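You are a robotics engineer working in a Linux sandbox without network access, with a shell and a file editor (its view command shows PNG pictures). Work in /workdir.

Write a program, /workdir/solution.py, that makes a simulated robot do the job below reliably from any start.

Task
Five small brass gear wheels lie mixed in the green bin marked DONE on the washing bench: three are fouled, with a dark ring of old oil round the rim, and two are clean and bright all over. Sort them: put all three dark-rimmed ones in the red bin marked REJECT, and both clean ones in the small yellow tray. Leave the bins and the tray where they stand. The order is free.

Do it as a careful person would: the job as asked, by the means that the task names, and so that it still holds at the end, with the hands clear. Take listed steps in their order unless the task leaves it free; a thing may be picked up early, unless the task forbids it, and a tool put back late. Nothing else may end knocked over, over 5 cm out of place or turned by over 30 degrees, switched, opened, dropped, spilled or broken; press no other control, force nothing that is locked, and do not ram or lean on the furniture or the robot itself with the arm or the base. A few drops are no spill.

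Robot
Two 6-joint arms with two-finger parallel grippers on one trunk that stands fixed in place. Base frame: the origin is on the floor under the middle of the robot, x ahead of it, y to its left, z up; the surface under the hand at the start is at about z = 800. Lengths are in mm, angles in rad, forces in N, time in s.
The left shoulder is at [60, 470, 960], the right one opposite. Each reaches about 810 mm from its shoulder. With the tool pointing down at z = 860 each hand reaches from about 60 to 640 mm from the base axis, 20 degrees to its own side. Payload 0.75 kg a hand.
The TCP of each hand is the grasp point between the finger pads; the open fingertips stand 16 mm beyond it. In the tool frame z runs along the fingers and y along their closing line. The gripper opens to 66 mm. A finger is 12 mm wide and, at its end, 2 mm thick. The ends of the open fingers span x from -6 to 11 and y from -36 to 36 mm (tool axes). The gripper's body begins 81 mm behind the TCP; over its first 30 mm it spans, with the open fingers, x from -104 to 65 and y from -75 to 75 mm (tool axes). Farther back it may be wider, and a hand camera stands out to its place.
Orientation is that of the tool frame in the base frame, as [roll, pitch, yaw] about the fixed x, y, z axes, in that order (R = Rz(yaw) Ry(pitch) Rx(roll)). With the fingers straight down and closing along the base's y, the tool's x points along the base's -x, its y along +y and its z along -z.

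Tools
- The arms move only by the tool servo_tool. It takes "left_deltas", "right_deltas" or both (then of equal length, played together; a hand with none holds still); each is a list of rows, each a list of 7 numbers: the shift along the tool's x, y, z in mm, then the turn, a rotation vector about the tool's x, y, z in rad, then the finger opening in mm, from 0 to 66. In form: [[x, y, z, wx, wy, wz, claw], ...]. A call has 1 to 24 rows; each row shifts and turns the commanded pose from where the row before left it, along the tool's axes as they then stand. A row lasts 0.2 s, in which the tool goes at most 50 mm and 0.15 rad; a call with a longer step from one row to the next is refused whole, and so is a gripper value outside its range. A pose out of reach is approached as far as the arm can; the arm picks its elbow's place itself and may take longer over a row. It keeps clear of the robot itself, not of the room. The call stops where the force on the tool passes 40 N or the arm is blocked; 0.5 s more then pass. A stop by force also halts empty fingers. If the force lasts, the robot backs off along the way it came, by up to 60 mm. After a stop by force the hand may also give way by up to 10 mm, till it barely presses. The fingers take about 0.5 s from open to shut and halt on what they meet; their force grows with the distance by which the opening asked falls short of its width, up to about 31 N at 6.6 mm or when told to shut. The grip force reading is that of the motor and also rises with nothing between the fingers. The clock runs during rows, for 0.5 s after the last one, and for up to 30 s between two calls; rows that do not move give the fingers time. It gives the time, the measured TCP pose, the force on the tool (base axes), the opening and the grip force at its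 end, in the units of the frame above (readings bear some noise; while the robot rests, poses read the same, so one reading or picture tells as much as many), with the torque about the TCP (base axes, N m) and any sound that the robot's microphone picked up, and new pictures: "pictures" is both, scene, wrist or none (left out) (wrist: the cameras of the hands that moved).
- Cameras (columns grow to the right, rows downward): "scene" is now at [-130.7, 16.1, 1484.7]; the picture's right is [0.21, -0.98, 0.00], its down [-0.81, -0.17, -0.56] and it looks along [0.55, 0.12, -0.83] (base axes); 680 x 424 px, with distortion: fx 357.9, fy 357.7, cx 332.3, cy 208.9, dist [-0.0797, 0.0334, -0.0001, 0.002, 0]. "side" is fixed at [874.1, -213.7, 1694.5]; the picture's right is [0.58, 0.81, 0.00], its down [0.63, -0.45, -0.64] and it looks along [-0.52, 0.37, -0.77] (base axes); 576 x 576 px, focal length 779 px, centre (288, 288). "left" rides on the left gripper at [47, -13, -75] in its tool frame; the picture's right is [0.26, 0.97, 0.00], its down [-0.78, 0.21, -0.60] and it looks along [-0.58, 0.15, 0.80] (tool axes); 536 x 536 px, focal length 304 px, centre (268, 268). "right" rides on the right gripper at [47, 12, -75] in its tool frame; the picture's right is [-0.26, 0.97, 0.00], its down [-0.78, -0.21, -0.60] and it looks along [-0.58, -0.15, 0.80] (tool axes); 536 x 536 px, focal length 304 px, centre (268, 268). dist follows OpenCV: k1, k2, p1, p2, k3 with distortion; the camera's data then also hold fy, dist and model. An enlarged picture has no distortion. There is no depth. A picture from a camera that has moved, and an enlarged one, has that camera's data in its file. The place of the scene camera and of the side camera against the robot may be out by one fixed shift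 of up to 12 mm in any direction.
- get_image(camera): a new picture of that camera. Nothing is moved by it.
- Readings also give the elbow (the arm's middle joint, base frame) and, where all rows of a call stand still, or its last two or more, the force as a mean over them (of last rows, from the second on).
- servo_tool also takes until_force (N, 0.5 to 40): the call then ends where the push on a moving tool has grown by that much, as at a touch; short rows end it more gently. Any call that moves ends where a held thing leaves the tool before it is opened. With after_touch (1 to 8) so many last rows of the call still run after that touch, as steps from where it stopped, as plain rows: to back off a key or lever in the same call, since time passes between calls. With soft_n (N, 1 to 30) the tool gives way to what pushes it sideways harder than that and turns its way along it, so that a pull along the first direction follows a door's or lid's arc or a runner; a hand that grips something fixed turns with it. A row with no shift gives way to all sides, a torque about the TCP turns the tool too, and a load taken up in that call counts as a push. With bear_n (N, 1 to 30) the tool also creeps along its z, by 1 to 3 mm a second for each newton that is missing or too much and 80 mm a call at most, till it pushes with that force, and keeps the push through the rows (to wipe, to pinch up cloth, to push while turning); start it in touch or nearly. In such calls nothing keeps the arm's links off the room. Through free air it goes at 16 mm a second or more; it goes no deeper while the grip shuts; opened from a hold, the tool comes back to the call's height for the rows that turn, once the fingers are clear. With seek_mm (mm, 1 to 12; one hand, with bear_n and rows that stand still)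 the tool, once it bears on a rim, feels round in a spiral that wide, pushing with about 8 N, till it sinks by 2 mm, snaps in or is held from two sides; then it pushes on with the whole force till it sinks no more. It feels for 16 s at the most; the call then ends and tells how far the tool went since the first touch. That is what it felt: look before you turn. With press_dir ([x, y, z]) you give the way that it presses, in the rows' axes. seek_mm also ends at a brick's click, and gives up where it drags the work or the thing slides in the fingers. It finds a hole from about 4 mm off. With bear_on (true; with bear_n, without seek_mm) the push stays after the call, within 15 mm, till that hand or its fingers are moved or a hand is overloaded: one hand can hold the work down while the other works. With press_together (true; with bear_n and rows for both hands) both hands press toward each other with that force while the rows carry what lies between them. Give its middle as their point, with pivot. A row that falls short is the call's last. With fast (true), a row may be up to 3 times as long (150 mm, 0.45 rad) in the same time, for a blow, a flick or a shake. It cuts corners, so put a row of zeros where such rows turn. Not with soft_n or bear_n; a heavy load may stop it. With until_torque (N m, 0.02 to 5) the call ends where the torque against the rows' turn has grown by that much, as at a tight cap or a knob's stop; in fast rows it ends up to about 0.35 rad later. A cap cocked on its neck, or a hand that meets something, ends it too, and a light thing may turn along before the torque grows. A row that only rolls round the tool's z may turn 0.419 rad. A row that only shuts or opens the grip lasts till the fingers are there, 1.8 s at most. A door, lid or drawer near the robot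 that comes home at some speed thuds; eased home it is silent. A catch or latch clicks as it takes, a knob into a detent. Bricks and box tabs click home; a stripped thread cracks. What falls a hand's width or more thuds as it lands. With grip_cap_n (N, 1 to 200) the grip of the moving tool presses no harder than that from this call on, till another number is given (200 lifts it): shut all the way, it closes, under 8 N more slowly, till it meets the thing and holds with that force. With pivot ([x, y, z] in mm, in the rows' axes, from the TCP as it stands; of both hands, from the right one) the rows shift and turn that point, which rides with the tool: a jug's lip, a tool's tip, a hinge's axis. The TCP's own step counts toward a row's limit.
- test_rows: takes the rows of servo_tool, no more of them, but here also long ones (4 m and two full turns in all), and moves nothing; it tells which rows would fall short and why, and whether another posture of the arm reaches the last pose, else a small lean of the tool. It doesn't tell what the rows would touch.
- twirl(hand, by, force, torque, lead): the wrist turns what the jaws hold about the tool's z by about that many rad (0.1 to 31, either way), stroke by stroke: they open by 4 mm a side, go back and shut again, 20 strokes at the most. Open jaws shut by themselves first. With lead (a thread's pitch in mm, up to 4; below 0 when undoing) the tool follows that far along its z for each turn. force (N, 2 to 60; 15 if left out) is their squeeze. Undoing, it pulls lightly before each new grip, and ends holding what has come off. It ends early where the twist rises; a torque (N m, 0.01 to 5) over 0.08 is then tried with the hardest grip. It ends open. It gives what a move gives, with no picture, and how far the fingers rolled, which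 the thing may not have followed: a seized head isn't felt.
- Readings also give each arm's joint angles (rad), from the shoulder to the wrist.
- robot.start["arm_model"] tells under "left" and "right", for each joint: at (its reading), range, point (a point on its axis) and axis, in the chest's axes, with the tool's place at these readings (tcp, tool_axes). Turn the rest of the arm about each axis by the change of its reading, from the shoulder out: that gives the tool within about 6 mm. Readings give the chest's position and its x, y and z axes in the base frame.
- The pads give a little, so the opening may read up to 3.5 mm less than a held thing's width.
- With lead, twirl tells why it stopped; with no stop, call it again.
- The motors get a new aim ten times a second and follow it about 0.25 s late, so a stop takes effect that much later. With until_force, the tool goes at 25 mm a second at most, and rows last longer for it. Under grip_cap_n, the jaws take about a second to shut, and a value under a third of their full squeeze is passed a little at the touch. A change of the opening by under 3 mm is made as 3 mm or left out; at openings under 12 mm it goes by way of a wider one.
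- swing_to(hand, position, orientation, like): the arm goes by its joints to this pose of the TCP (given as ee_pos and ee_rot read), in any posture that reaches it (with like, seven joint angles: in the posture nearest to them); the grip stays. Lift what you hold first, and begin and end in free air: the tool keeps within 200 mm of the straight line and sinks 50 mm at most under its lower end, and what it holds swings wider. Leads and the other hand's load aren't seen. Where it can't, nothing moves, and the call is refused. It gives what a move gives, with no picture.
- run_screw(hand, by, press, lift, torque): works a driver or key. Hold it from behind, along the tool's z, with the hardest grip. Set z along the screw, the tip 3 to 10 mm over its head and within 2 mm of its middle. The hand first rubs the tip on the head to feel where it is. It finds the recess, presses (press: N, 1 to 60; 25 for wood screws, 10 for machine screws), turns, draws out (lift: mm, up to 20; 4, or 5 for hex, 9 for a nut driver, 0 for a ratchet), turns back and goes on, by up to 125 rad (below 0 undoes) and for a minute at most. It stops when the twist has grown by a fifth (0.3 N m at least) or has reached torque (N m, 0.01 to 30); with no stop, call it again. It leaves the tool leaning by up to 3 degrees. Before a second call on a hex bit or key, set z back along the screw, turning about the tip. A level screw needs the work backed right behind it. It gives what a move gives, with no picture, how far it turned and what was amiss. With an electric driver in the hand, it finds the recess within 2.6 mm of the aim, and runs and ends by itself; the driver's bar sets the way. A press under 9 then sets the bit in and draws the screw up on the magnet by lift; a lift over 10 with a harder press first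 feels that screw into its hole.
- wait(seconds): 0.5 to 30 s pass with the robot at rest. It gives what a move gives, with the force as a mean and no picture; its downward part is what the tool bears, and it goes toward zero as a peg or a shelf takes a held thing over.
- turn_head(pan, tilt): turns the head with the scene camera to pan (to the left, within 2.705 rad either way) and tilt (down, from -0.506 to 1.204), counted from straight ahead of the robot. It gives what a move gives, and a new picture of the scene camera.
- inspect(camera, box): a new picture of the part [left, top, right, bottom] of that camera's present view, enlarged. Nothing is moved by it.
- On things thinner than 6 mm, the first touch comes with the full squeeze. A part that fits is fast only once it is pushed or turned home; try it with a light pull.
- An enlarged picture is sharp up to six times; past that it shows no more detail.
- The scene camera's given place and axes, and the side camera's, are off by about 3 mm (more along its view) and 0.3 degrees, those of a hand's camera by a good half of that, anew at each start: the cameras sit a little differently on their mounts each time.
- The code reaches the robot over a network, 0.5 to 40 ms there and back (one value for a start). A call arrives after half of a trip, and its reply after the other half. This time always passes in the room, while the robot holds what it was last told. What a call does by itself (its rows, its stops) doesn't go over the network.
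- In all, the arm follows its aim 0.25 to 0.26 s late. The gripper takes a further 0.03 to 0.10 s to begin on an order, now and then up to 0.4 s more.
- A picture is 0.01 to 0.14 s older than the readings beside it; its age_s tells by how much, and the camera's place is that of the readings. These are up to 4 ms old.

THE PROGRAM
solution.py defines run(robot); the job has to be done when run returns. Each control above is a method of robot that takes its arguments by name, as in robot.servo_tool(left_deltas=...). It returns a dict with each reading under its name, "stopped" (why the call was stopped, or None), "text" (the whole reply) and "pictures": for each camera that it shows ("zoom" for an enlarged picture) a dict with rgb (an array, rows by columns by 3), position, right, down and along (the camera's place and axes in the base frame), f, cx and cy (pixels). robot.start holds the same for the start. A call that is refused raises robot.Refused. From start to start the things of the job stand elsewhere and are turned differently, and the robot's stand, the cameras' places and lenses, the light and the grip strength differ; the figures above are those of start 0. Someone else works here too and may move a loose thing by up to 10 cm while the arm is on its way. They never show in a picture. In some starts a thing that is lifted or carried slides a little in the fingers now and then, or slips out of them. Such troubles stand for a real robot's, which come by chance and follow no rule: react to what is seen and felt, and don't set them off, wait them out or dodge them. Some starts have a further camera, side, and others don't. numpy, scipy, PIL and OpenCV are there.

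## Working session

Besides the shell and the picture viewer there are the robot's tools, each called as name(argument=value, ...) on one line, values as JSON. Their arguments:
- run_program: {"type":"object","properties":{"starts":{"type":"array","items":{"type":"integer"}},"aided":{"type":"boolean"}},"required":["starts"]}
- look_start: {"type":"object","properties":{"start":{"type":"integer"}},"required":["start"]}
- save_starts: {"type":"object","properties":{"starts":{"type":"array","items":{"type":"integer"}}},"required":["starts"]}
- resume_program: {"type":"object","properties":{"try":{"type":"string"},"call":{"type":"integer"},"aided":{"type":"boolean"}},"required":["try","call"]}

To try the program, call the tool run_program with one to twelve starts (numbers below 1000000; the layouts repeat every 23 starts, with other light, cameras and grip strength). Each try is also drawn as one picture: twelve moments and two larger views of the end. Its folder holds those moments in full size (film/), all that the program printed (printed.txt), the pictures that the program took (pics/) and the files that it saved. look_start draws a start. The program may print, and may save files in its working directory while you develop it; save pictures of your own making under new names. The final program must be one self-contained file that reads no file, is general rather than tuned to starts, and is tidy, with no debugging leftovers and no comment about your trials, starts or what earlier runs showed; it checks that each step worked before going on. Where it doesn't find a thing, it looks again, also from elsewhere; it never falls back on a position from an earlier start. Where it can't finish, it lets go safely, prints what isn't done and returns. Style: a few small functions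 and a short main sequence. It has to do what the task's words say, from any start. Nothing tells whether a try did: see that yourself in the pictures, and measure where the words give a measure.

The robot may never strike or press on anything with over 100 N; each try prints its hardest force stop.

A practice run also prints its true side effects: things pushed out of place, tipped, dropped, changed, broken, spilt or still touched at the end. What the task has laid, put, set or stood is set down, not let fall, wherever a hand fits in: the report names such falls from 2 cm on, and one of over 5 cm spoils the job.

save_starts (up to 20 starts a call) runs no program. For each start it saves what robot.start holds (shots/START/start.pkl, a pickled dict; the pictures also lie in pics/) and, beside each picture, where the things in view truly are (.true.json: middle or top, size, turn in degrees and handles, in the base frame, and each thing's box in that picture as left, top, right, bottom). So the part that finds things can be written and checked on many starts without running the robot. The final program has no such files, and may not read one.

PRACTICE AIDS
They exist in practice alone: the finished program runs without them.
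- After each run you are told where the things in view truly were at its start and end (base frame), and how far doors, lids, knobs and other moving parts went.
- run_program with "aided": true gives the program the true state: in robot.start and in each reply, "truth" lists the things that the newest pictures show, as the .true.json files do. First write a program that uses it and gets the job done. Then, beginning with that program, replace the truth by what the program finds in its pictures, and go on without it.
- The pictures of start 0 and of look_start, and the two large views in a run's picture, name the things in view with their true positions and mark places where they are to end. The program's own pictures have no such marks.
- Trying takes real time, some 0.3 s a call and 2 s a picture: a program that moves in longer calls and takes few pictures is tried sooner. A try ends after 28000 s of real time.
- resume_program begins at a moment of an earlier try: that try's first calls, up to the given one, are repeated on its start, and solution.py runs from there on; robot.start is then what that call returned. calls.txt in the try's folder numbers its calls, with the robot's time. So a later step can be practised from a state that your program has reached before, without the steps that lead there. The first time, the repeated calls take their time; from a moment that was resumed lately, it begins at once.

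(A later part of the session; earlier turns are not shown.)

```bash
cd /workdir && ls && ls dev runs && cat build.sh && cat dev/p_see.py
```

```text
build.sh
dev
lay.py
ov.py
pics
runs
shots
solution.py
start0
summ.py
dev:
acc.py
base.py
col.py
e1.py
e2.py
e3.py
hook.py
hov.py
kin.py
lg.py
mont.py
p_act.py
p_plan.py
p_scene.py
p_see.py
pnp.py
slip.py
t_box.py
t_crop.py
t_fit.py
t_fit2.py
t_g.py
t_gear.py
t_map.py
t_plan.py
t_shape.py
t_why.py

runs:
003_start0
004_start0
004_start1
004_start4
004_start8
005_start14
006_start18
007_start0
008_start1
008_start18
008_start2
008_start7
#!/bin/sh
cd /workdir
cat dev/p_see.py dev/p_scene.py dev/p_plan.py dev/p_act.py > solution.py
[ "$1" = final ] || cat dev/hook.py >> solution.py
python3 -c "import ast;ast.parse(open('/workdir/solution.py').read())"
"""Sorts five brass gears out of the green bin: fouled ones to the red bin, clean ones to the yellow tray."""
from dataclasses import dataclass

import cv2
import numpy as np
from scipy.optimize import linear_sum_assignment
from scipy.spatial.transform import Rotation

BENCH_Z = 800.0
GEAR_RADIUS, HUB_RADIUS, GEAR_HEIGHT, TEETH = 17.5, 11.0, 16.0, 16
GEAR_TOP_Z = BENCH_Z + 19.0
HOME = {"fouled": "red", "clean": "yellow"}
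COUNT = {"fouled": 3, "clean": 2}


class Trouble(Exception):
    """A step didn't work out."""


def spin(angle):
    return np.array([[np.cos(angle), -np.sin(angle)], [np.sin(angle), np.cos(angle)]])


# ---------------------------------------------------------------- the things on the bench

@dataclass(eq=False)
class Gear:
    kind: str
    xy: np.ndarray


@dataclass(eq=False)
class Box:
    """An open bin or tray; its front wall, at the local -y end, may be lower than the others."""
    colour: str
    width: float
    length: float
    height: float
    front: float
    wall: float
    xy: np.ndarray = None
    yaw: float = 0.0

    def local(self, xy):
        return (xy - self.xy) @ spin(self.yaw)

    def world(self, xy):
        return xy @ spin(self.yaw).T + self.xy

    def holds(self, xy, margin=0.0):
        return np.all(np.abs(self.local(xy)) < np.array([self.width, self.length]) / 2 - margin, axis=-1)

    def slots(self):
        """Places for a gear, in the box's own axes, that leave room for the others."""
        if self.width == self.length:
            return np.array([spin(turn) @ (22, 0) for turn in np.radians(np.arange(0, 360, 15))])
        return np.array([(x, y) for x in range(-30, 31, 10) for y in (-50, 0, 50)])

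    def corners(self):
        end, slope = self.length / 2, self.height - self.front
        side = [(end, 0), (end, self.height), (slope - end, self.height), (-end, self.front), (-end, 0)]
        return np.array([(s * self.width / 2, y, BENCH_Z + z) for s in (-1, 1) for y, z in side])

    def clearance(self, points):
        """How far each point stays beside or above the nearest wall."""
        x, y = np.moveaxis(self.local(points[..., :2]), -1, 0)
        z = points[..., 2] - BENCH_Z
        across, along = np.abs(x) - self.width / 2, np.abs(y) - self.length / 2
        side_top = np.minimum(self.height, self.front + np.maximum(y + self.length / 2, 0))
        end_top = np.where(y > 0, self.height, self.front)
        sides = np.maximum(np.maximum(np.abs(across) - self.wall, along), z - side_top)
        ends = np.maximum(np.maximum(np.abs(along) - self.wall, across), z - end_top)
        return np.minimum(sides, ends)


def known_boxes():
    return {"green": Box("green", 200, 260, 90, 45, 4), "red": Box("red", 140, 200, 70, 35, 4),
            "yellow": Box("yellow", 110, 110, 40, 40, 3)}


# ---------------------------------------------------------------- seeing

def project(picture, points):
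    """Pixel coordinates of points in the base frame; far outside the picture for those behind the camera."""
    offset = points - picture["position"]
    depth = np.maximum(offset @ picture["along"], 1e-3)
    x, y = (np.clip(offset @ picture[axis] / depth, -2, 2) for axis in ("right", "down"))
    k1, k2, p1, p2, k3 = picture.get("dist", np.zeros(5))
    r2 = np.minimum(x * x + y * y, 2.5)
    gain = 1 + r2 * (k1 + r2 * (k2 + r2 * k3))
    u = x * gain + 2 * p1 * x * y + p2 * (r2 + 2 * x * x)
    v = y * gain + p1 * (r2 + 2 * y * y) + 2 * p2 * x * y
    return np.stack([picture["cx"] + picture["f"] * u, picture["cy"] + picture.get("fy", picture["f"]) * v], -1)


def greenness(rgb):
    """Green over blue for green pixels, else 0: the green bin has more of it than the green bench."""
    red, green, blue = np.moveaxis(rgb, -1, 0)
    return np.where((green > 1.5 * red) & (green > 1.1 * blue) & (green > 0.12), green / (blue + 0.01), 0)


class TopView:
    """A picture laid out on the level plane of the gear tops: columns run along x, rows along y."""

    def __init__(self, picture, centre, half_size, step):
        self.eye, self.step = np.asarray(picture["position"]), step
        self.origin = np.asarray(centre, float) - half_size
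        columns, rows = (2 * np.broadcast_to(half_size, 2) / step).astype(int) + 1
        x, y = np.meshgrid(self.origin[0] + step * np.arange(columns), self.origin[1] + step * np.arange(rows))
        uv = (project(picture, np.stack([x, y, np.full_like(x, GEAR_TOP_Z)], -1)) - 0.5).astype(np.float32)
        source = cv2.GaussianBlur(picture["rgb"].astype(np.float32) / 255, (0, 0), 0.7)
        self.rgb = cv2.remap(source, uv[..., 0], uv[..., 1], cv2.INTER_LINEAR)
        self.hue, self.saturation, self.value = cv2.split(cv2.cvtColor(self.rgb, cv2.COLOR_RGB2HSV))
        greens = greenness(source[::4, ::4])
        self.bench_green = np.percentile(greens[greens > 0], 35) if greens.any() else 1.3

    def cells(self, points):
        """Where points above or below the plane appear in this view."""
        scale = (GEAR_TOP_Z - self.eye[2]) / np.minimum(points[:, 2:] - self.eye[2], -10)
        return (self.eye[:2] + (points[:, :2] - self.eye[:2]) * scale - self.origin) / self.step

    def colour_mask(self, colour):
        hue, saturation, lit = self.hue, self.saturation, self.value > 0.12
        if colour == "red":
            return lit & ((hue < 16) | (hue > 335)) & (saturation > 0.35)
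        if colour == "yellow":
            return lit & (hue > 30) & (hue < 64) & (saturation > 0.45)
        return greenness(self.rgb) > 1.17 * min(self.bench_green, 1.55)


def fit_box(view, box, guess, search, any_turn=False):
    """Lays the box's outline over its colour, within `search` of the guess.

    Returns (x, y, yaw), the part of the outline seen in that colour, and the part of what is seen that disagrees.
    Dark grey and unseen places count neither way, since the robot may be hiding the box there.
    """
    mask = view.colour_mask(box.colour)
    hidden = (view.value < 0.12) | ((view.saturation < 0.3) & (view.value < 0.45))
    neutral = (view.saturation < 0.3) | ((view.hue > 30) & (view.hue < 100))
    weight = np.select([mask, hidden, neutral], [1, 0, -0.15], -1).astype(np.float32)
    corners = box.corners()

    def outline(pose):
        points = np.c_[corners[:, :2] @ spin(pose[2]).T + pose[:2], corners[:, 2]]
        return cv2.convexHull((view.cells(points) * 16).astype(np.int32))

    def inside(pose):
        return cv2.fillConvexPoly(np.zeros(mask.shape, np.uint8), outline(pose), 1, shift=4)

    def score(pose):
        change = pose - guess
        return float(np.vdot(weight, inside(pose))) * view.step ** 2 - 0.05 * (change[:2] @ change[:2]) + 20 * np.cos(change[2])

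    def climb(pose, stride):
        best = score(pose)
        moves = np.array([(x, y, a / 90) for x in (-1, 0, 1) for y in (-1, 0, 1) for a in (-1, 0, 1)])
        while stride > 0.7:
            scores = [score(pose + stride * move) for move in moves]
            if max(scores) > best:
                pose, best = pose + stride * moves[np.argmax(scores)], max(scores)
            else:
                stride /= 2
        return best, pose

    shifts = np.linspace(-search, search, 2 * int(search / 25) + 1) if search >= 25 else [0]
    turns = np.radians(np.arange(0, 90 if box.width == box.length or not any_turn else 360, 30) - 30) if search >= 25 else [0]
    seeds = [max((guess + (x, y, turn) for x in shifts for y in shifts), key=score) for turn in turns]
    _, pose = max((climb(seed, 12.0) for seed in sorted(seeds, key=score)[-6:]), key=lambda result: result[0])
    covered = inside(pose) > 0
    near = cv2.dilate(covered.astype(np.uint8), np.ones((int(60 / view.step),) * 2)) > 0
    right = (mask & covered).sum()
    wrong = (covered & (weight == -1)).sum() + (mask & near & ~covered).sum()
    return pose, right / max(cv2.contourArea(outline(pose)) / 256, 1), wrong / max(right + wrong, 1)


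def find_box(picture, box):
    """Searches the whole bench in one picture; returns what fit_box gives for the best patch of colour, or None."""
    view = TopView(picture, (460, 0), np.array([300, 760]), 4.0)
    mask = cv2.morphologyEx(view.colour_mask(box.colour).astype(np.uint8), cv2.MORPH_OPEN, np.ones((3, 3)))
    _, _, stats, centres = cv2.connectedComponentsWithStats(mask)
    fits = []
    for i in 1 + np.argsort(-stats[1:, cv2.CC_STAT_AREA])[:3]:
        if stats[i, cv2.CC_STAT_AREA] * view.step ** 2 > 0.2 * box.width * box.length:
            centre = view.origin + centres[i] * view.step
            close = TopView(picture, centre, box.length + 40, 2.0)
            fits.append(fit_box(close, box, np.r_[centre, 0], 50, any_turn=True))
    return max(fits, key=lambda fit: fit[1] - 2 * fit[2], default=None)


def ring_mean(view, image, inner, outer, wave=0):
    """The mean of an image over a ring round every point; with `wave`, the strength of so many teeth on it."""
    axis = view.step * np.arange(-int(outer / view.step) - 1, int(outer / view.step) + 2)
    radius, angle = np.hypot(*np.meshgrid(axis, axis)), np.arctan2(*np.meshgrid(axis, axis))
    ring = np.clip(np.minimum(radius - inner if inner else 9, outer - radius) / view.step + 0.5, 0, 1)
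    ring /= ring.sum()
    image = image.astype(np.float32)
    if not wave:
        return cv2.filter2D(image, -1, ring)
    return np.hypot(*(cv2.filter2D(image, -1, ring * part(wave * angle)) for part in (np.cos, np.sin)))


def brassiness(view):
    """1 where the view has the colour of brass and is about the brightest thing nearby, 0 elsewhere."""
    red, green, blue = cv2.split(view.rgb)
    light = np.minimum(red, green)
    coloured = ((light - blue > 0.1 * view.value + 0.02) | (light > 0.9)) & (red > 0.85 * green) & (green > 0.55 * red)
    shine = light + np.maximum(light - blue, 0)
    disc = cv2.getStructuringElement(cv2.MORPH_ELLIPSE, (int(16 / view.step) | 1,) * 2)
    brightest = cv2.dilate(cv2.GaussianBlur(shine, (0, 0), 1.5 / view.step), disc)
    return coloured * np.clip((shine / (brightest + 0.02) - 0.55) / 0.15, 0, 1)


def find_gears(picture, centre, half_size):
    """A fouled gear is a brass hub in a dark ring; a clean one is brass right out to its teeth."""
    view = TopView(picture, centre, half_size + 25, 0.75)
    brass = brassiness(view)
    dark = (view.saturation < 0.45) & (brass < 0.5) & ((view.hue < 90) | (view.saturation < 0.25)) | (view.value < 0.1)
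    hub = ring_mean(view, brass, 0, HUB_RADIUS) - ring_mean(view, brass, HUB_RADIUS, 15)
    face = ring_mean(view, brass, 0, 16) - ring_mean(view, brass, 17, 22)
    responses = {"fouled": hub * (ring_mean(view, dark, 13, 16) > 0.5),
                 "clean": face * (ring_mean(view, brass, 11.5, 14.5) > 0.75)}
    gears = []
    for kind, response in responses.items():
        while response.max() > 0.6:
            row, column = np.unravel_index(response.argmax(), response.shape)
            gears.append(Gear(kind, view.origin + view.step * np.array([column, row])))
            gears[-1].score = response.max()
            cv2.circle(response, (int(column), int(row)), int(25 / view.step), 0, -1)
    return gears
```

```bash
cd /workdir && cat dev/p_scene.py dev/p_plan.py
```

```text
# ---------------------------------------------------------------- what is known of the scene

class Scene:
    """Where the boxes and the gears are, in the terms of the arms' own readings."""

    def __init__(self):
        self.boxes = {"green": Box("green", 200, 260, 90, 45, 4), "red": Box("red", 140, 200, 70, 35, 4),
                      "yellow": Box("yellow", 110, 110, 40, 40, 3)}
        self.gears = []
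        self.offset = np.zeros(2)  # from the scene camera's places to the arms'
        self.back = 480.0  # cabinets stand behind the green bin: the gripper's body keeps before this x

    def box_at(self, xy):
        return next((box for box in self.boxes.values() if box.xy is not None and box.holds(xy)), None)

    def floor_at(self, xy):
        return BENCH_Z + sum(box.wall * box.holds(xy) for box in self.boxes.values())

    def unsorted(self):
        return [gear for gear in self.gears if self.box_at(gear.xy) is not self.boxes[HOME[gear.kind]]]

    def complete(self):
        return all(box.xy is not None for box in self.boxes.values()) and len(self.gears) == sum(COUNT.values())

    def put_box(self, box, pose):
        """Sets a box's place; the gears in it go along."""
        if box.xy is not None:
            period = np.pi / 2 if box.width == box.length else np.pi
            turn = (pose[2] - box.yaw + period / 2) % period - period / 2
            for gear in self.gears:
                if box.holds(gear.xy):
                    gear.xy = pose[:2] + spin(turn) @ (gear.xy - box.xy)
        elif box.colour == "green":
            self.back = pose[0] + box.length / 2 - 14
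        box.xy, box.yaw = pose[:2], pose[2]

    def shift(self, by):
        self.offset, self.back = self.offset + by, self.back + by[0]
        for thing in [*self.boxes.values(), *self.gears]:
            thing.xy = thing.xy + by

    def note(self, seen):
        """Takes each gear seen for the nearest known one of its kind, or for one still missing; returns these."""
        noted = []
        for kind, count in COUNT.items():
            new, old = ([gear for gear in gears if gear.kind == kind] for gears in (seen, self.gears))
            cost = [[np.linalg.norm(a.xy - b.xy) ** 0.5 for b in old] + [5] * (count - len(old)) for a in new]
            for i, j in zip(*linear_sum_assignment(cost)) if new else []:
                if j < len(old):
                    old[j].xy = new[i].xy
                else:
                    self.gears.append(new[i])
                noted.append(old[j] if j < len(old) else new[i])
        return noted

    def clearance(self, points, but=None):
        """How far each point stays from the walls and the gears; a gear may be passed more closely than a wall."""
        room = np.full(points.shape[:-1], 50.0)
        for box in self.boxes.values():
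            near = box.holds(points[..., :2], -40) & (points[..., 2] < BENCH_Z + box.height + 20)
            room[near] = np.minimum(room[near], box.clearance(points[near]))
        low = points[..., 2] < GEAR_TOP_Z + 15
        for gear in self.gears:
            if gear is not but:
                beside = np.linalg.norm(points[low][:, :2] - gear.xy, axis=-1) - GEAR_RADIUS
                room[low] = np.minimum(room[low], 3 + np.maximum(beside, points[low][:, 2] - GEAR_TOP_Z))
        return room


# ---------------------------------------------------------------- the shape and the reach of an arm
# A pose is [x, y, z, lean toward +x, lean toward +y, turn about the vertical] of the point between the fingertips.

SHOULDER = {"left": np.array([60.0, 470.0, 960.0]), "right": np.array([60.0, -470.0, 960.0])}
LINK, WRIST_TO_TIPS, TCP_TO_TIPS = 303.0, 210.0, 10.0
MAX_STRETCH = 597.0
GRASP_OPENING, RELEASE_OPENING = 51.0, 42.0


def tool_axes(pose):
    lean_x, lean_y, turn = np.reshape(pose, (-1, 6))[:, 3:].T
    rotation = Rotation.from_rotvec(np.c_[lean_y, -lean_x, 0 * turn]) * Rotation.from_rotvec(np.outer(turn, (0, 0, 1)))
    return (rotation.as_matrix() * (-1, 1, -1)).reshape(*np.shape(pose)[:-1], 3, 3)


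def block(near, far):
    """Points along the edges of a block between two rectangles (x from, x to, y from, y to, z) in the tool frame."""
    near, far = (np.array([(r[i], r[j], r[4] - TCP_TO_TIPS) for i, j in ((0, 2), (1, 2), (1, 3), (0, 3))]) for r in (near, far))
    edges = [*zip(near, np.roll(near, 1, 0)), *zip(near, far)]
    return np.vstack([np.linspace(a, b, int(np.linalg.norm(a - b) / 12) + 2) for a, b in edges])


def fingers(opening):
    half = opening / 2
    tip, middle, root = (-6, 6, half, half + 2, 16), (-28, 28, half, half + 28, -50), (-22, 22, half, half + 28, -79)
    finger = np.vstack([block(tip, middle), block(middle, root)])
    return np.vstack([finger, finger * (1, -1, 1)])


BODY = np.vstack([block((*rectangle, near), (*rectangle, far)) for rectangle, near, far in (
    ((-21, 21, -76, 76), -79, -110), ((41, 65, -22, 22), -75, -97),
    ((-115, -62, -22, 22), -88, -137), ((-42, 35, -35, 35), -100, -230))])


def placed(points, pose):
    return points @ np.swapaxes(tool_axes(pose), -1, -2) + pose[..., None, :3]


def posture(hand, pose):
    """How far the wrist is from the shoulder, how far it is bent and how far it is rolled."""
    x, y, z = np.moveaxis(tool_axes(pose), -1, 0)
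    wrist = pose[..., :3] - WRIST_TO_TIPS * z - SHOULDER[hand]
    stretch, bearing = np.linalg.norm(wrist, axis=-1), np.arctan2(wrist[..., 1], wrist[..., 0])
    slope = np.arcsin(wrist[..., 2] / stretch) - np.arccos(np.minimum(stretch / (2 * LINK), 1))
    forearm = np.stack([np.cos(slope) * np.cos(bearing), np.cos(slope) * np.sin(bearing), np.sin(slope)], -1)
    hinge = np.cross(forearm, z)
    return stretch, np.arccos((forearm * z).sum(-1)), np.arctan2((hinge * x).sum(-1), (hinge * y).sum(-1))


def bearing(hand, xy):
    return np.arctan2(xy[..., 1] - SHOULDER[hand][1], xy[..., 0] - SHOULDER[hand][0])


def eased(hand, pose, back):
    """The pose, leaned outward as far as the reach needs and, above the boxes, kept away from the cabinets."""
    pose, most = pose.copy(), np.interp(pose[2] - BENCH_Z, (70, 150), (MAX_STRETCH, MAX_STRETCH - 25))
    for _ in range(5):
        way = bearing(hand, pose[:2])
        pose[3:5] += spin(way)[:, 0] * max(posture(hand, pose)[0] - most, 0) / WRIST_TO_TIPS
        pose[5] = np.clip(pose[5], way - 2.8, way + 2.8)
    pose[0] -= max(placed(BODY, pose)[:, 0].max() - back, 0) * np.clip((pose[2] - 870) / 50, 0, 1)
    return pose


# ---------------------------------------------------------------- choosing the moves

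HOPELESS = 110.0


def tightness(room):
    return (np.maximum(18 - room, 0) / 4) ** 2 + 20 * np.maximum(2 - room, 0)


def best_pose(scene, hand, spots, gear=None, like=None, extra=lambda poses: 0):
    """The cost and the pose of the best way to have the fingers round `gear`, or to set a gear down near a spot.

    It tries many poses, then ever finer changes of the best. `like` is a pose to stay close to.
    """
    opening, most_lift, wander = (GRASP_OPENING, 3, 0) if gear else (RELEASE_OPENING, 12, 2.5)
    low_parts = np.vstack([fingers(opening), BODY[BODY[:, 2] > -115]])
    limits = np.array([np.inf, np.inf, most_lift, 0.65, 0.11 if gear else 0.2, 2.7])

    def rate(trials):
        x, y, lift, pitch, roll, turn = trials.T
        turn = turn + bearing(hand, trials)
        z = scene.floor_at(trials[:, :2]) + 8 + np.abs(lift) + 5 * np.abs(pitch) + opening / 2 * np.abs(roll)
        poses = np.c_[x, y, z, pitch * np.cos(turn) - roll * np.sin(turn), pitch * np.sin(turn) + roll * np.cos(turn), turn]
        stretch, bend, twist = posture(hand, poses)
        usable = np.flatnonzero((stretch < MAX_STRETCH - 4) & (bend > 0.45) & (bend < 1.95) & (np.abs(twist) < 2.75))[:1200]
        cost = (pitch / np.where(pitch > 0, 0.35, 0.2)) ** 2 + (roll / 0.08) ** 2 + (4 * lift / most_lift) ** 2
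        cost += (np.maximum(stretch - 550, 0) / 17) ** 2 + 0.1 * twist ** 2 + extra(poses)
        if like is not None:
            cost += np.abs(turn - like[5])
        trials, poses, cost = trials[usable], poses[usable], cost[usable]
        cost += tightness(scene.clearance(placed(low_parts, poses), gear).min(-1))
        cost += tightness(scene.back + 10 - placed(BODY, poses)[..., 0].max(-1))
        cost += 0 if gear else tightness(scene.clearance(poses[:, :3] * (1, 1, 0)) - GEAR_RADIUS)
        best = np.argsort(cost)[:25]
        return trials[best], poses[best], cost[best]

    random = np.random.default_rng(0)
    trials = np.c_[random.choice(spots, 12000), random.uniform(-1, 1, (12000, 4)) * limits[2:]]
    for scale in (1.0, 0.8, 0.6, 0.4, 0.25, 0):
        trials, poses, cost = rate(trials)
        if not len(trials):
            return np.inf, None
        changes = random.normal(size=(12, *trials.shape)) * scale * (wander, wander, most_lift / 3, 0.08, 0.04, 0.15)
        trials = np.clip(np.vstack([trials, *(trials + changes)]), -limits, limits)
    return cost[0], poses[0]


def tool_lean(pose):
    return tool_axes(pose)[..., 2, :2]


def best_release(scene, hand, spots, grasp, like):
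    """As best_pose; the gear should come down about as level as it was taken."""
    return best_pose(scene, hand, spots, None, like,
                     lambda poses: (np.linalg.norm(tool_lean(poses) - tool_lean(grasp), axis=-1) / 0.3) ** 3)


def relay_spot(scene):
    """The cost and the place of the best spot, in the green bin or on the bench by it, that both hands can reach."""
    def farness(points):
        return sum((np.maximum(np.linalg.norm(points[:, :2] - s[:2], axis=1) - 590, 0) / 30) ** 2 for s in SHOULDER.values())

    spots = np.array([(x, y) for x in np.arange(scene.back - 212, scene.back - 70, 12) for y in range(-156, 157, 12)])
    free = scene.clearance(np.c_[spots, np.zeros(len(spots))]) > GEAR_RADIUS + 12
    spots = spots[free & (farness(spots) < 12) & ~scene.boxes["red"].holds(spots) & ~scene.boxes["yellow"].holds(spots)]
    options = [(np.inf, None)]
    for hand in SHOULDER if len(spots) else []:
        _, pose = best_pose(scene, hand, spots, Gear("", None), extra=farness)
        if pose is not None:
            options.append((sum(best_pose(scene, either, [pose[:2]], Gear("", None))[0] for either in SHOULDER), pose[:2]))
    return min(options, key=lambda option: option[0])


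def next_move(scene):
    """The easiest move (hand, gear, box, spots in the box's axes): a gear goes home, or to where the other hand can take it."""
    gears, green = scene.unsorted(), scene.boxes["green"]
    grasps = {(hand, gear): best_pose(scene, hand, [gear.xy], gear)[0] for hand in SHOULDER for gear in gears}
    homes = {kind: scene.boxes[HOME[kind]] for kind in {gear.kind for gear in gears}}
    releases = {(hand, kind): best_pose(scene, hand, box.world(box.slots()))[0] for hand in SHOULDER for kind, box in homes.items()}
    moves = [(cost + releases[hand, gear.kind], hand, gear, homes[gear.kind], homes[gear.kind].slots())
             for (hand, gear), cost in grasps.items()]
    if min(move[0] for move in moves) > 15:
        detour, spot = relay_spot(scene)
        other = {"left": "right", "right": "left"}
        moves += [(cost + detour + 8 + releases[other[hand], gear.kind], hand, gear, green, green.local(spot[None]))
                  for (hand, gear), cost in grasps.items() if spot is not None]
    return min(moves, key=lambda move: move[0])
```

```bash
cd /workdir && cat dev/p_act.py dev/hook.py dev/lg.py
```

```text
# ---------------------------------------------------------------- moving an arm

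CARRY_Z, LOOK_Z = BENCH_Z + 158, BENCH_Z + 58
PARK = {"left": np.array([230.0, 600, 1050, 0, 0, 0]), "right": np.array([230.0, -600, 1050, 0, 0, 0])}


def at(pose, xy=None, z=None):
    return np.r_[pose[:2] if xy is None else xy, pose[2] if z is None else z, pose[3:]]


class Arm:
    """Keeps track of the commanded pose (aim), since the rows count from it, and of the gear in the fingers."""

    def __init__(self, robot, hand, scene):
        self.robot, self.hand, self.scene = robot, hand, scene
        self.reading, self.opening, self.load = robot.start, GRASP_OPENING, None
        self.aim = self.pose()

    def pose(self):
        axes = Rotation.from_euler("xyz", self.reading[f"{self.hand}_ee_rot"]).as_matrix()
        tips = self.reading[f"{self.hand}_ee_pos"] + TCP_TO_TIPS * axes[:, 2]
        lean = axes[:2, 2] / np.sinc(np.arccos(np.clip(-axes[2, 2], -1, 1)) / np.pi)
        upright = tool_axes(np.r_[tips, lean, 0]).T @ axes
        turn, way = np.arctan2(upright[0, 1], upright[0, 0]), bearing(self.hand, tips)
        return np.r_[tips, lean, way + (turn - way + np.pi) % (2 * np.pi) - np.pi]

    def width(self):
        return self.reading[f"{self.hand}_gripper_width"]

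    def play(self, steps):
        """Plays the steps and tells whether they ran to their end."""
        rows = [[*map(float, step), float(self.opening)] for step in steps]
        for first in range(0, len(rows), 24):
            self.reading = self.robot.servo_tool(**{f"{self.hand}_deltas": rows[first:first + 24]}, pictures="none")
            if self.reading["stopped"]:
                self.aim = self.pose()
            if self.load is not None and self.width() < 10:
                self.load = None
                raise Trouble(f"the gear slipped out of the {self.hand} hand")
            if self.reading["stopped"]:
                return False
        return True

    def path_to(self, goal, stride):
        """The steps, in the tool's axes, along a straight line to the goal, gentle at both ends; and where they end."""
        least = int(np.max(np.abs(goal - self.aim) / (stride, stride, stride, 0.08, 0.08, 0.12))) + 1
        for count in range(least, least + 200):
            shares = np.cumsum(np.r_[0.5, np.ones(count - 1), 0.5]) / count if count > 1 else [1]
            path = np.array([self.aim] + [eased(self.hand, self.aim + share * (goal - self.aim), self.scene.back) for share in shares])
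            axes = tool_axes(path)
            shifts = np.einsum("nji,nj->ni", axes[:-1], np.diff(path[:, :3] - TCP_TO_TIPS * axes[..., 2], axis=0))
            turns = Rotation.from_matrix(np.swapaxes(axes[:-1], 1, 2) @ axes[1:]).as_rotvec()
            if np.linalg.norm(shifts, axis=1).max() < 48 and np.linalg.norm(turns, axis=1).max() < 0.145:
                break
        return np.c_[shifts, turns], path[-1]

    def move(self, goal, stride=36.0):
        """With the arm nearly straight, the joints' friction alone can stop a move; it then goes on more slowly."""
        for slowness in (1, 2, 3):
            steps, self.aim = self.path_to(goal, stride / slowness)
            if self.play(steps):
                return
            if posture(self.hand, self.aim)[0] < 560:
                break
        raise Trouble(f"the {self.hand} hand was stopped")

    def settle(self, goal, tries=4, within=2.0):
        """Goes to the goal by the readings, since the soft joints come to rest some way off the aim."""
        for _ in range(tries):
            miss = goal[:3] - self.pose()[:3]
            if np.linalg.norm(miss) < within:
                break
            self.move(np.r_[goal[:3] + np.clip(self.aim[:3] + miss - goal[:3], -32, 32), goal[3:]], 15.0)

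    def rise(self):
        if self.aim[2] < CARRY_Z - 1:
            self.move(at(self.aim, z=CARRY_Z), 20.0)

    def travel(self, goal):
        self.rise()
        self.move(at(goal, z=max(goal[2], CARRY_Z)))

    def park(self):
        if np.abs(self.aim - PARK[self.hand]).max() > 1:
            self.travel(PARK[self.hand])

    def set_opening(self, opening):
        self.opening = opening
        self.play(np.zeros((3, 6)))

    def picture(self):
        """A picture of the hand camera, with the gear in the fingers blacked out."""
        picture = dict(self.robot.get_image(camera=self.hand)["pictures"][self.hand])
        if self.load is not None:
            tips = self.pose()[:3]
            radius = picture["f"] * 27 / np.linalg.norm(tips - picture["position"])
            picture["rgb"] = cv2.circle(picture["rgb"].copy(), tuple(map(int, project(picture, tips))), int(radius), (0, 0, 0), -1)
        return picture


SHUT_OPENING = 6.0


# ---------------------------------------------------------------- looking

def zoom_on(robot, picture, centre, half_size):
    """An enlarged picture of a square of the bench, or None where the scene camera doesn't face it."""
    corners = np.array([(*(centre + (x, y)), GEAR_TOP_Z) for x in (-half_size, half_size) for y in (-half_size, half_size)])
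    pixels = np.clip(project(picture, corners), 0, np.array(picture["rgb"].shape[1::-1]) - 1)
    if np.ptp(pixels, axis=0).min() < 20:
        return None
    return robot.inspect(camera="scene", box=[int(v) for v in (*pixels.min(0), *pixels.max(0))])["pictures"]["zoom"]


def plausible(scene, gears):
    """The gears that lie over the bench and not in a wall."""
    return [gear for gear in gears if scene.back - 275 < gear.xy[0] < scene.back + 90
            and all(box.xy is None or box.clearance(np.r_[gear.xy, 0]) > 3 for box in scene.boxes.values())]


def survey(robot, scene, pan=0.0):
    """Finds the boxes, and the gears in and around them, with the scene camera."""
    if "head pan, tilt" in robot.start:
        picture = robot.turn_head(pan=pan, tilt=0.8)["pictures"]["scene"]
    else:
        picture = robot.get_image(camera="scene")["pictures"]["scene"]
    picture = shifted(picture, scene.offset)
    for box in scene.boxes.values():
        fit = find_box(picture, box)
        if fit is not None and fit[1] > 0.5 and fit[2] < 0.15:
            scene.put_box(box, fit[0])
    seen = []
    for box in scene.boxes.values():
        zoom = None if box.xy is None else zoom_on(robot, picture, box.xy, 170)
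        for gear in [] if zoom is None else find_gears(shifted(zoom, scene.offset), box.xy, 160):
            if all(np.linalg.norm(gear.xy - other.xy) > 20 for other in seen):
                seen.append(gear)
    scene.note(plausible(scene, seen))


def shifted(picture, offset):
    return {**picture, "position": picture["position"] + np.r_[offset, 0]}


def look_at_gears(scene, arm):
    """Brings the scene in line with the gears that the hand camera sees, and returns those."""
    seen = plausible(scene, find_gears(arm.picture(), arm.pose()[:2], 100))
    shifts = np.array([new.xy - old.xy for new in seen for old in scene.gears if new.kind == old.kind]).reshape(-1, 2)
    shifts = shifts[np.linalg.norm(shifts, axis=1) < 36]
    if len(shifts):
        agree = np.linalg.norm(shifts[:, None] - shifts, axis=-1) < 10
        scene.shift(shifts[agree[np.argmax(agree.sum(1) - np.linalg.norm(shifts, axis=1) / 40)]].mean(0))
    return scene.note(seen)


def look_at_box(scene, arm, box, search=0):
    """Sets the box's place, and those of the gears in it, by the hand camera; returns these gears."""
    picture = arm.picture()
    pose, seen, wrong = fit_box(TopView(picture, box.xy, box.length + 40 + search, 2.0), box, np.r_[box.xy, box.yaw], search)
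    if seen < 0.15 or wrong > 0.2:
        raise Trouble(f"the {box.colour} box isn't where it was")
    scene.put_box(box, pose)
    return scene.note([gear for gear in find_gears(picture, box.xy, box.length / 2) if box.holds(gear.xy, 10)])


def look(scene, arm, box, search=0):
    """The green bin is too like the bench from close by, so the gears alone are the landmarks there."""
    if box is None or box.colour == "green":
        return look_at_gears(scene, arm)
    return look_at_box(scene, arm, box, search)


# ---------------------------------------------------------------- taking a gear and setting it down

def hover(scene, arm, box, choose):
    """Goes over the pose that choose(like) gives, looks, and chooses anew until the choice stands."""
    cost, pose = choose(arm.aim if arm.load else None)
    for _ in range(4):
        if cost > HOPELESS:
            raise Trouble(f"the {arm.hand} hand has no room to get there")
        arm.travel(pose)
        seen = look(scene, arm, box, 100)
        before, (cost, pose) = pose, choose(pose)
        if cost <= HOPELESS and np.linalg.norm(pose[:2] - before[:2]) < 40:
            if abs(pose[5] - before[5]) > 0.15 or np.linalg.norm(pose[:2] - before[:2]) > 10:
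                arm.travel(pose)
            return pose, seen
    raise Trouble("the place keeps changing")


def pick_up(scene, arm, gear):
    """Takes the gear and returns the pose in which it was taken."""
    box = scene.box_at(gear.xy)
    arm.opening = GRASP_OPENING
    pose, seen = hover(scene, arm, box, lambda like: best_pose(scene, arm.hand, [gear.xy], gear, like))
    if gear not in seen:
        scene.gears.remove(gear)
        raise Trouble(f"the {gear.kind} gear isn't where it was")
    for _ in range(3):
        arm.move(at(pose, gear.xy, LOOK_Z - 4), 20.0)
        if gear not in look(scene, arm, box) or np.linalg.norm(gear.xy - arm.pose()[:2]) > 25:
            raise Trouble(f"the {gear.kind} gear has moved")
        arm.settle(at(pose, gear.xy, arm.pose()[2]), 1, 4.0)
        arm.settle(at(pose, gear.xy))
        scene.note(find_gears(arm.picture(), gear.xy, 15))
        off = (gear.xy - arm.pose()[:2]) @ spin(pose[5])
        print("   off", off.round(1), "z", (arm.pose()[2] - pose[2]).round(1))
        if abs(off[0]) < 4 and abs(off[1]) < 6 and arm.pose()[2] < pose[2] + 4:
            break
    arm.set_opening(SHUT_OPENING)
    if not 28 < arm.width() < 39:
        arm.set_opening(GRASP_OPENING)
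        raise Trouble(f"the {arm.hand} hand missed the gear")
    scene.gears.remove(gear)
    arm.load = gear
    return pose


def put_down(scene, arm, box, spots, grasp):
    """Sets the gear down at one of the spots, given in the box's axes, and looks whether it lies there."""
    pose, _ = hover(scene, arm, box, lambda like: best_release(scene, arm.hand, box.world(spots), grasp, like))
    spot = box.local(pose[:2])
    arm.move(at(pose, z=LOOK_Z), 20.0)
    look(scene, arm, box)
    if np.linalg.norm(box.world(spot) - pose[:2]) > 25:
        raise Trouble(f"the {box.colour} box has moved")
    arm.settle(at(pose, box.world(spot), arm.pose()[2]), 1, 4.0)
    arm.settle(at(pose, box.world(spot)), 2)
    gear, arm.load = arm.load, None
    gear.xy = arm.pose()[:2]
    scene.gears.append(gear)
    arm.set_opening(RELEASE_OPENING)
    arm.rise()
    arm.opening = 66
    arm.play(np.zeros((1, 6)))
    if gear not in look(scene, arm, box):
        print("   not seen after release")


def run(robot):
    scene = Scene()
    arms = {hand: Arm(robot, hand, scene) for hand in SHOULDER}
    stale = True
    for _ in range(16):
        try:
            if stale or not scene.unsorted():
                for arm in arms.values():
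                    arm.park()
                survey(robot, scene)
                stale = False
            if not scene.unsorted():
                break
            cost, hand, gear, box, spots = next_move(scene)
            for arm in arms.values():
                if arm.hand != hand:
                    arm.park()
            print(hand, gear.kind, gear.xy.round(), "->", box.colour, round(cost))
            grasp = pick_up(scene, arms[hand], gear)
            for attempt in range(3):
                try:
                    put_down(scene, arms[hand], box, spots, grasp)
                    break
                except Trouble as trouble:
                    if arms[hand].load is None:
                        raise
                    print("TROUBLE holding", trouble)
                    arms[hand].park()
                    survey(robot, scene)
        except Trouble as trouble:
            print("TROUBLE", trouble)
            stale = True
            if any(arm.load for arm in arms.values()):
                break
    print([(gear.kind, gear.xy.round()) for gear in scene.gears])


# ---- development hook
import pickle as _pickle, traceback as _tb
np.set_printoptions(precision=1, suppress=True)
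_LOG = []
class _Spy:
    def __init__(s, robot): s._r = robot; s.start = robot.start; s.Refused = robot.Refused
    def __getattr__(s, name):
        f = getattr(s._r, name)
        def call(**k):
            r = f(**k)
            e = {n: v for n, v in r.items() if n not in ('text', 'pictures')}
            e['pictures'] = {n: {**{a: b for a, b in p.items() if a != 'rgb'}, 'jpg': cv2.imencode('.png', np.asarray(p['rgb']))[1]} for n, p in r.get('pictures', {}).items()}
            _LOG.append(dict(name=name, args=k, r=e, where=[fr.name for fr in _tb.extract_stack()[:-1]][-5:], state=_state()))
            if r.get('stopped'): print('   STOP call', len(_LOG), r['stopped'][:150])
            return r
        return call
_ARMS = []
_init = Arm.__init__
def _arm_init(s, *a): _init(s, *a); _ARMS.append(s)
Arm.__init__ = _arm_init
def _state():
    if not _ARMS: return None
    sc = _ARMS[-1].scene
    return dict(aim={a.hand: a.aim.copy() for a in _ARMS[-2:]}, load={a.hand: a.load is not None for a in _ARMS[-2:]}, gears=[(g.kind, g.xy.copy()) for g in sc.gears], boxes={n: (None if b.xy is None else (*b.xy, b.yaw)) for n, b in sc.boxes.items()}, offset=sc.offset.copy(), back=sc.back)
_run = run
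def run(robot):
    _LOG.clear()
    try: _run(_Spy(robot))
    finally: _pickle.dump(dict(start_truth=robot.start.get('truth'), log=_LOG), open('log.pkl', 'wb'))
import sys,pickle
exec(open('/workdir/dev/p_see.py').read()+open('/workdir/dev/p_scene.py').read()+open('/workdir/dev/p_plan.py').read())
import glob
sys.path.insert(0,'/workdir/dev'); from mont import mont
np.set_printoptions(precision=1,suppress=True,linewidth=200)
def load(run): return pickle.load(open(glob.glob(f'/workdir/runs/{run}/log.pkl')[0],'rb'))['log']
def pic(e):
    p=dict(next(iter(e['r']['pictures'].values()))); p['rgb']=cv2.imdecode(p['jpg'],1); return p
def line(i,e):
    w='/'.join(x for x in e['where'] if x not in('call','run','play','move','<module>'))
    if e['name']!='servo_tool': return f"{i+1} {e['name']} {w}"
    h='left' if 'left_deltas' in e['args'] else 'right'; r=e['r']; aim=e['state']['aim'][h]
    R=Rotation.from_euler('xyz',r[h+'_ee_rot']).as_matrix(); tips=r[h+'_ee_pos']+10*R[:,2]; F=np.array(r[h+'_contact_force'])
    return f"{i+1} {h[0]} {w} n{len(e['args'][h+'_deltas'])} aim{aim[:3].round()} {np.degrees(aim[3:]).round()} s{posture(h,aim)[0]:.0f} err{(tips-aim[:3]).round()} F{F.round()} {np.linalg.norm(F):.0f} w{r[h+'_gripper_width']}"+(' STOP' if r['stopped'] else '')
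if __name__=='__main__':
    L=load(sys.argv[1]); a,b=int(sys.argv[2]),int(sys.argv[3])
    for i in range(a-1,min(b,len(L))):
        print(line(i,L[i]))
        if L[i]['r'].get('stopped'): print('   ',L[i]['r']['stopped'])
```

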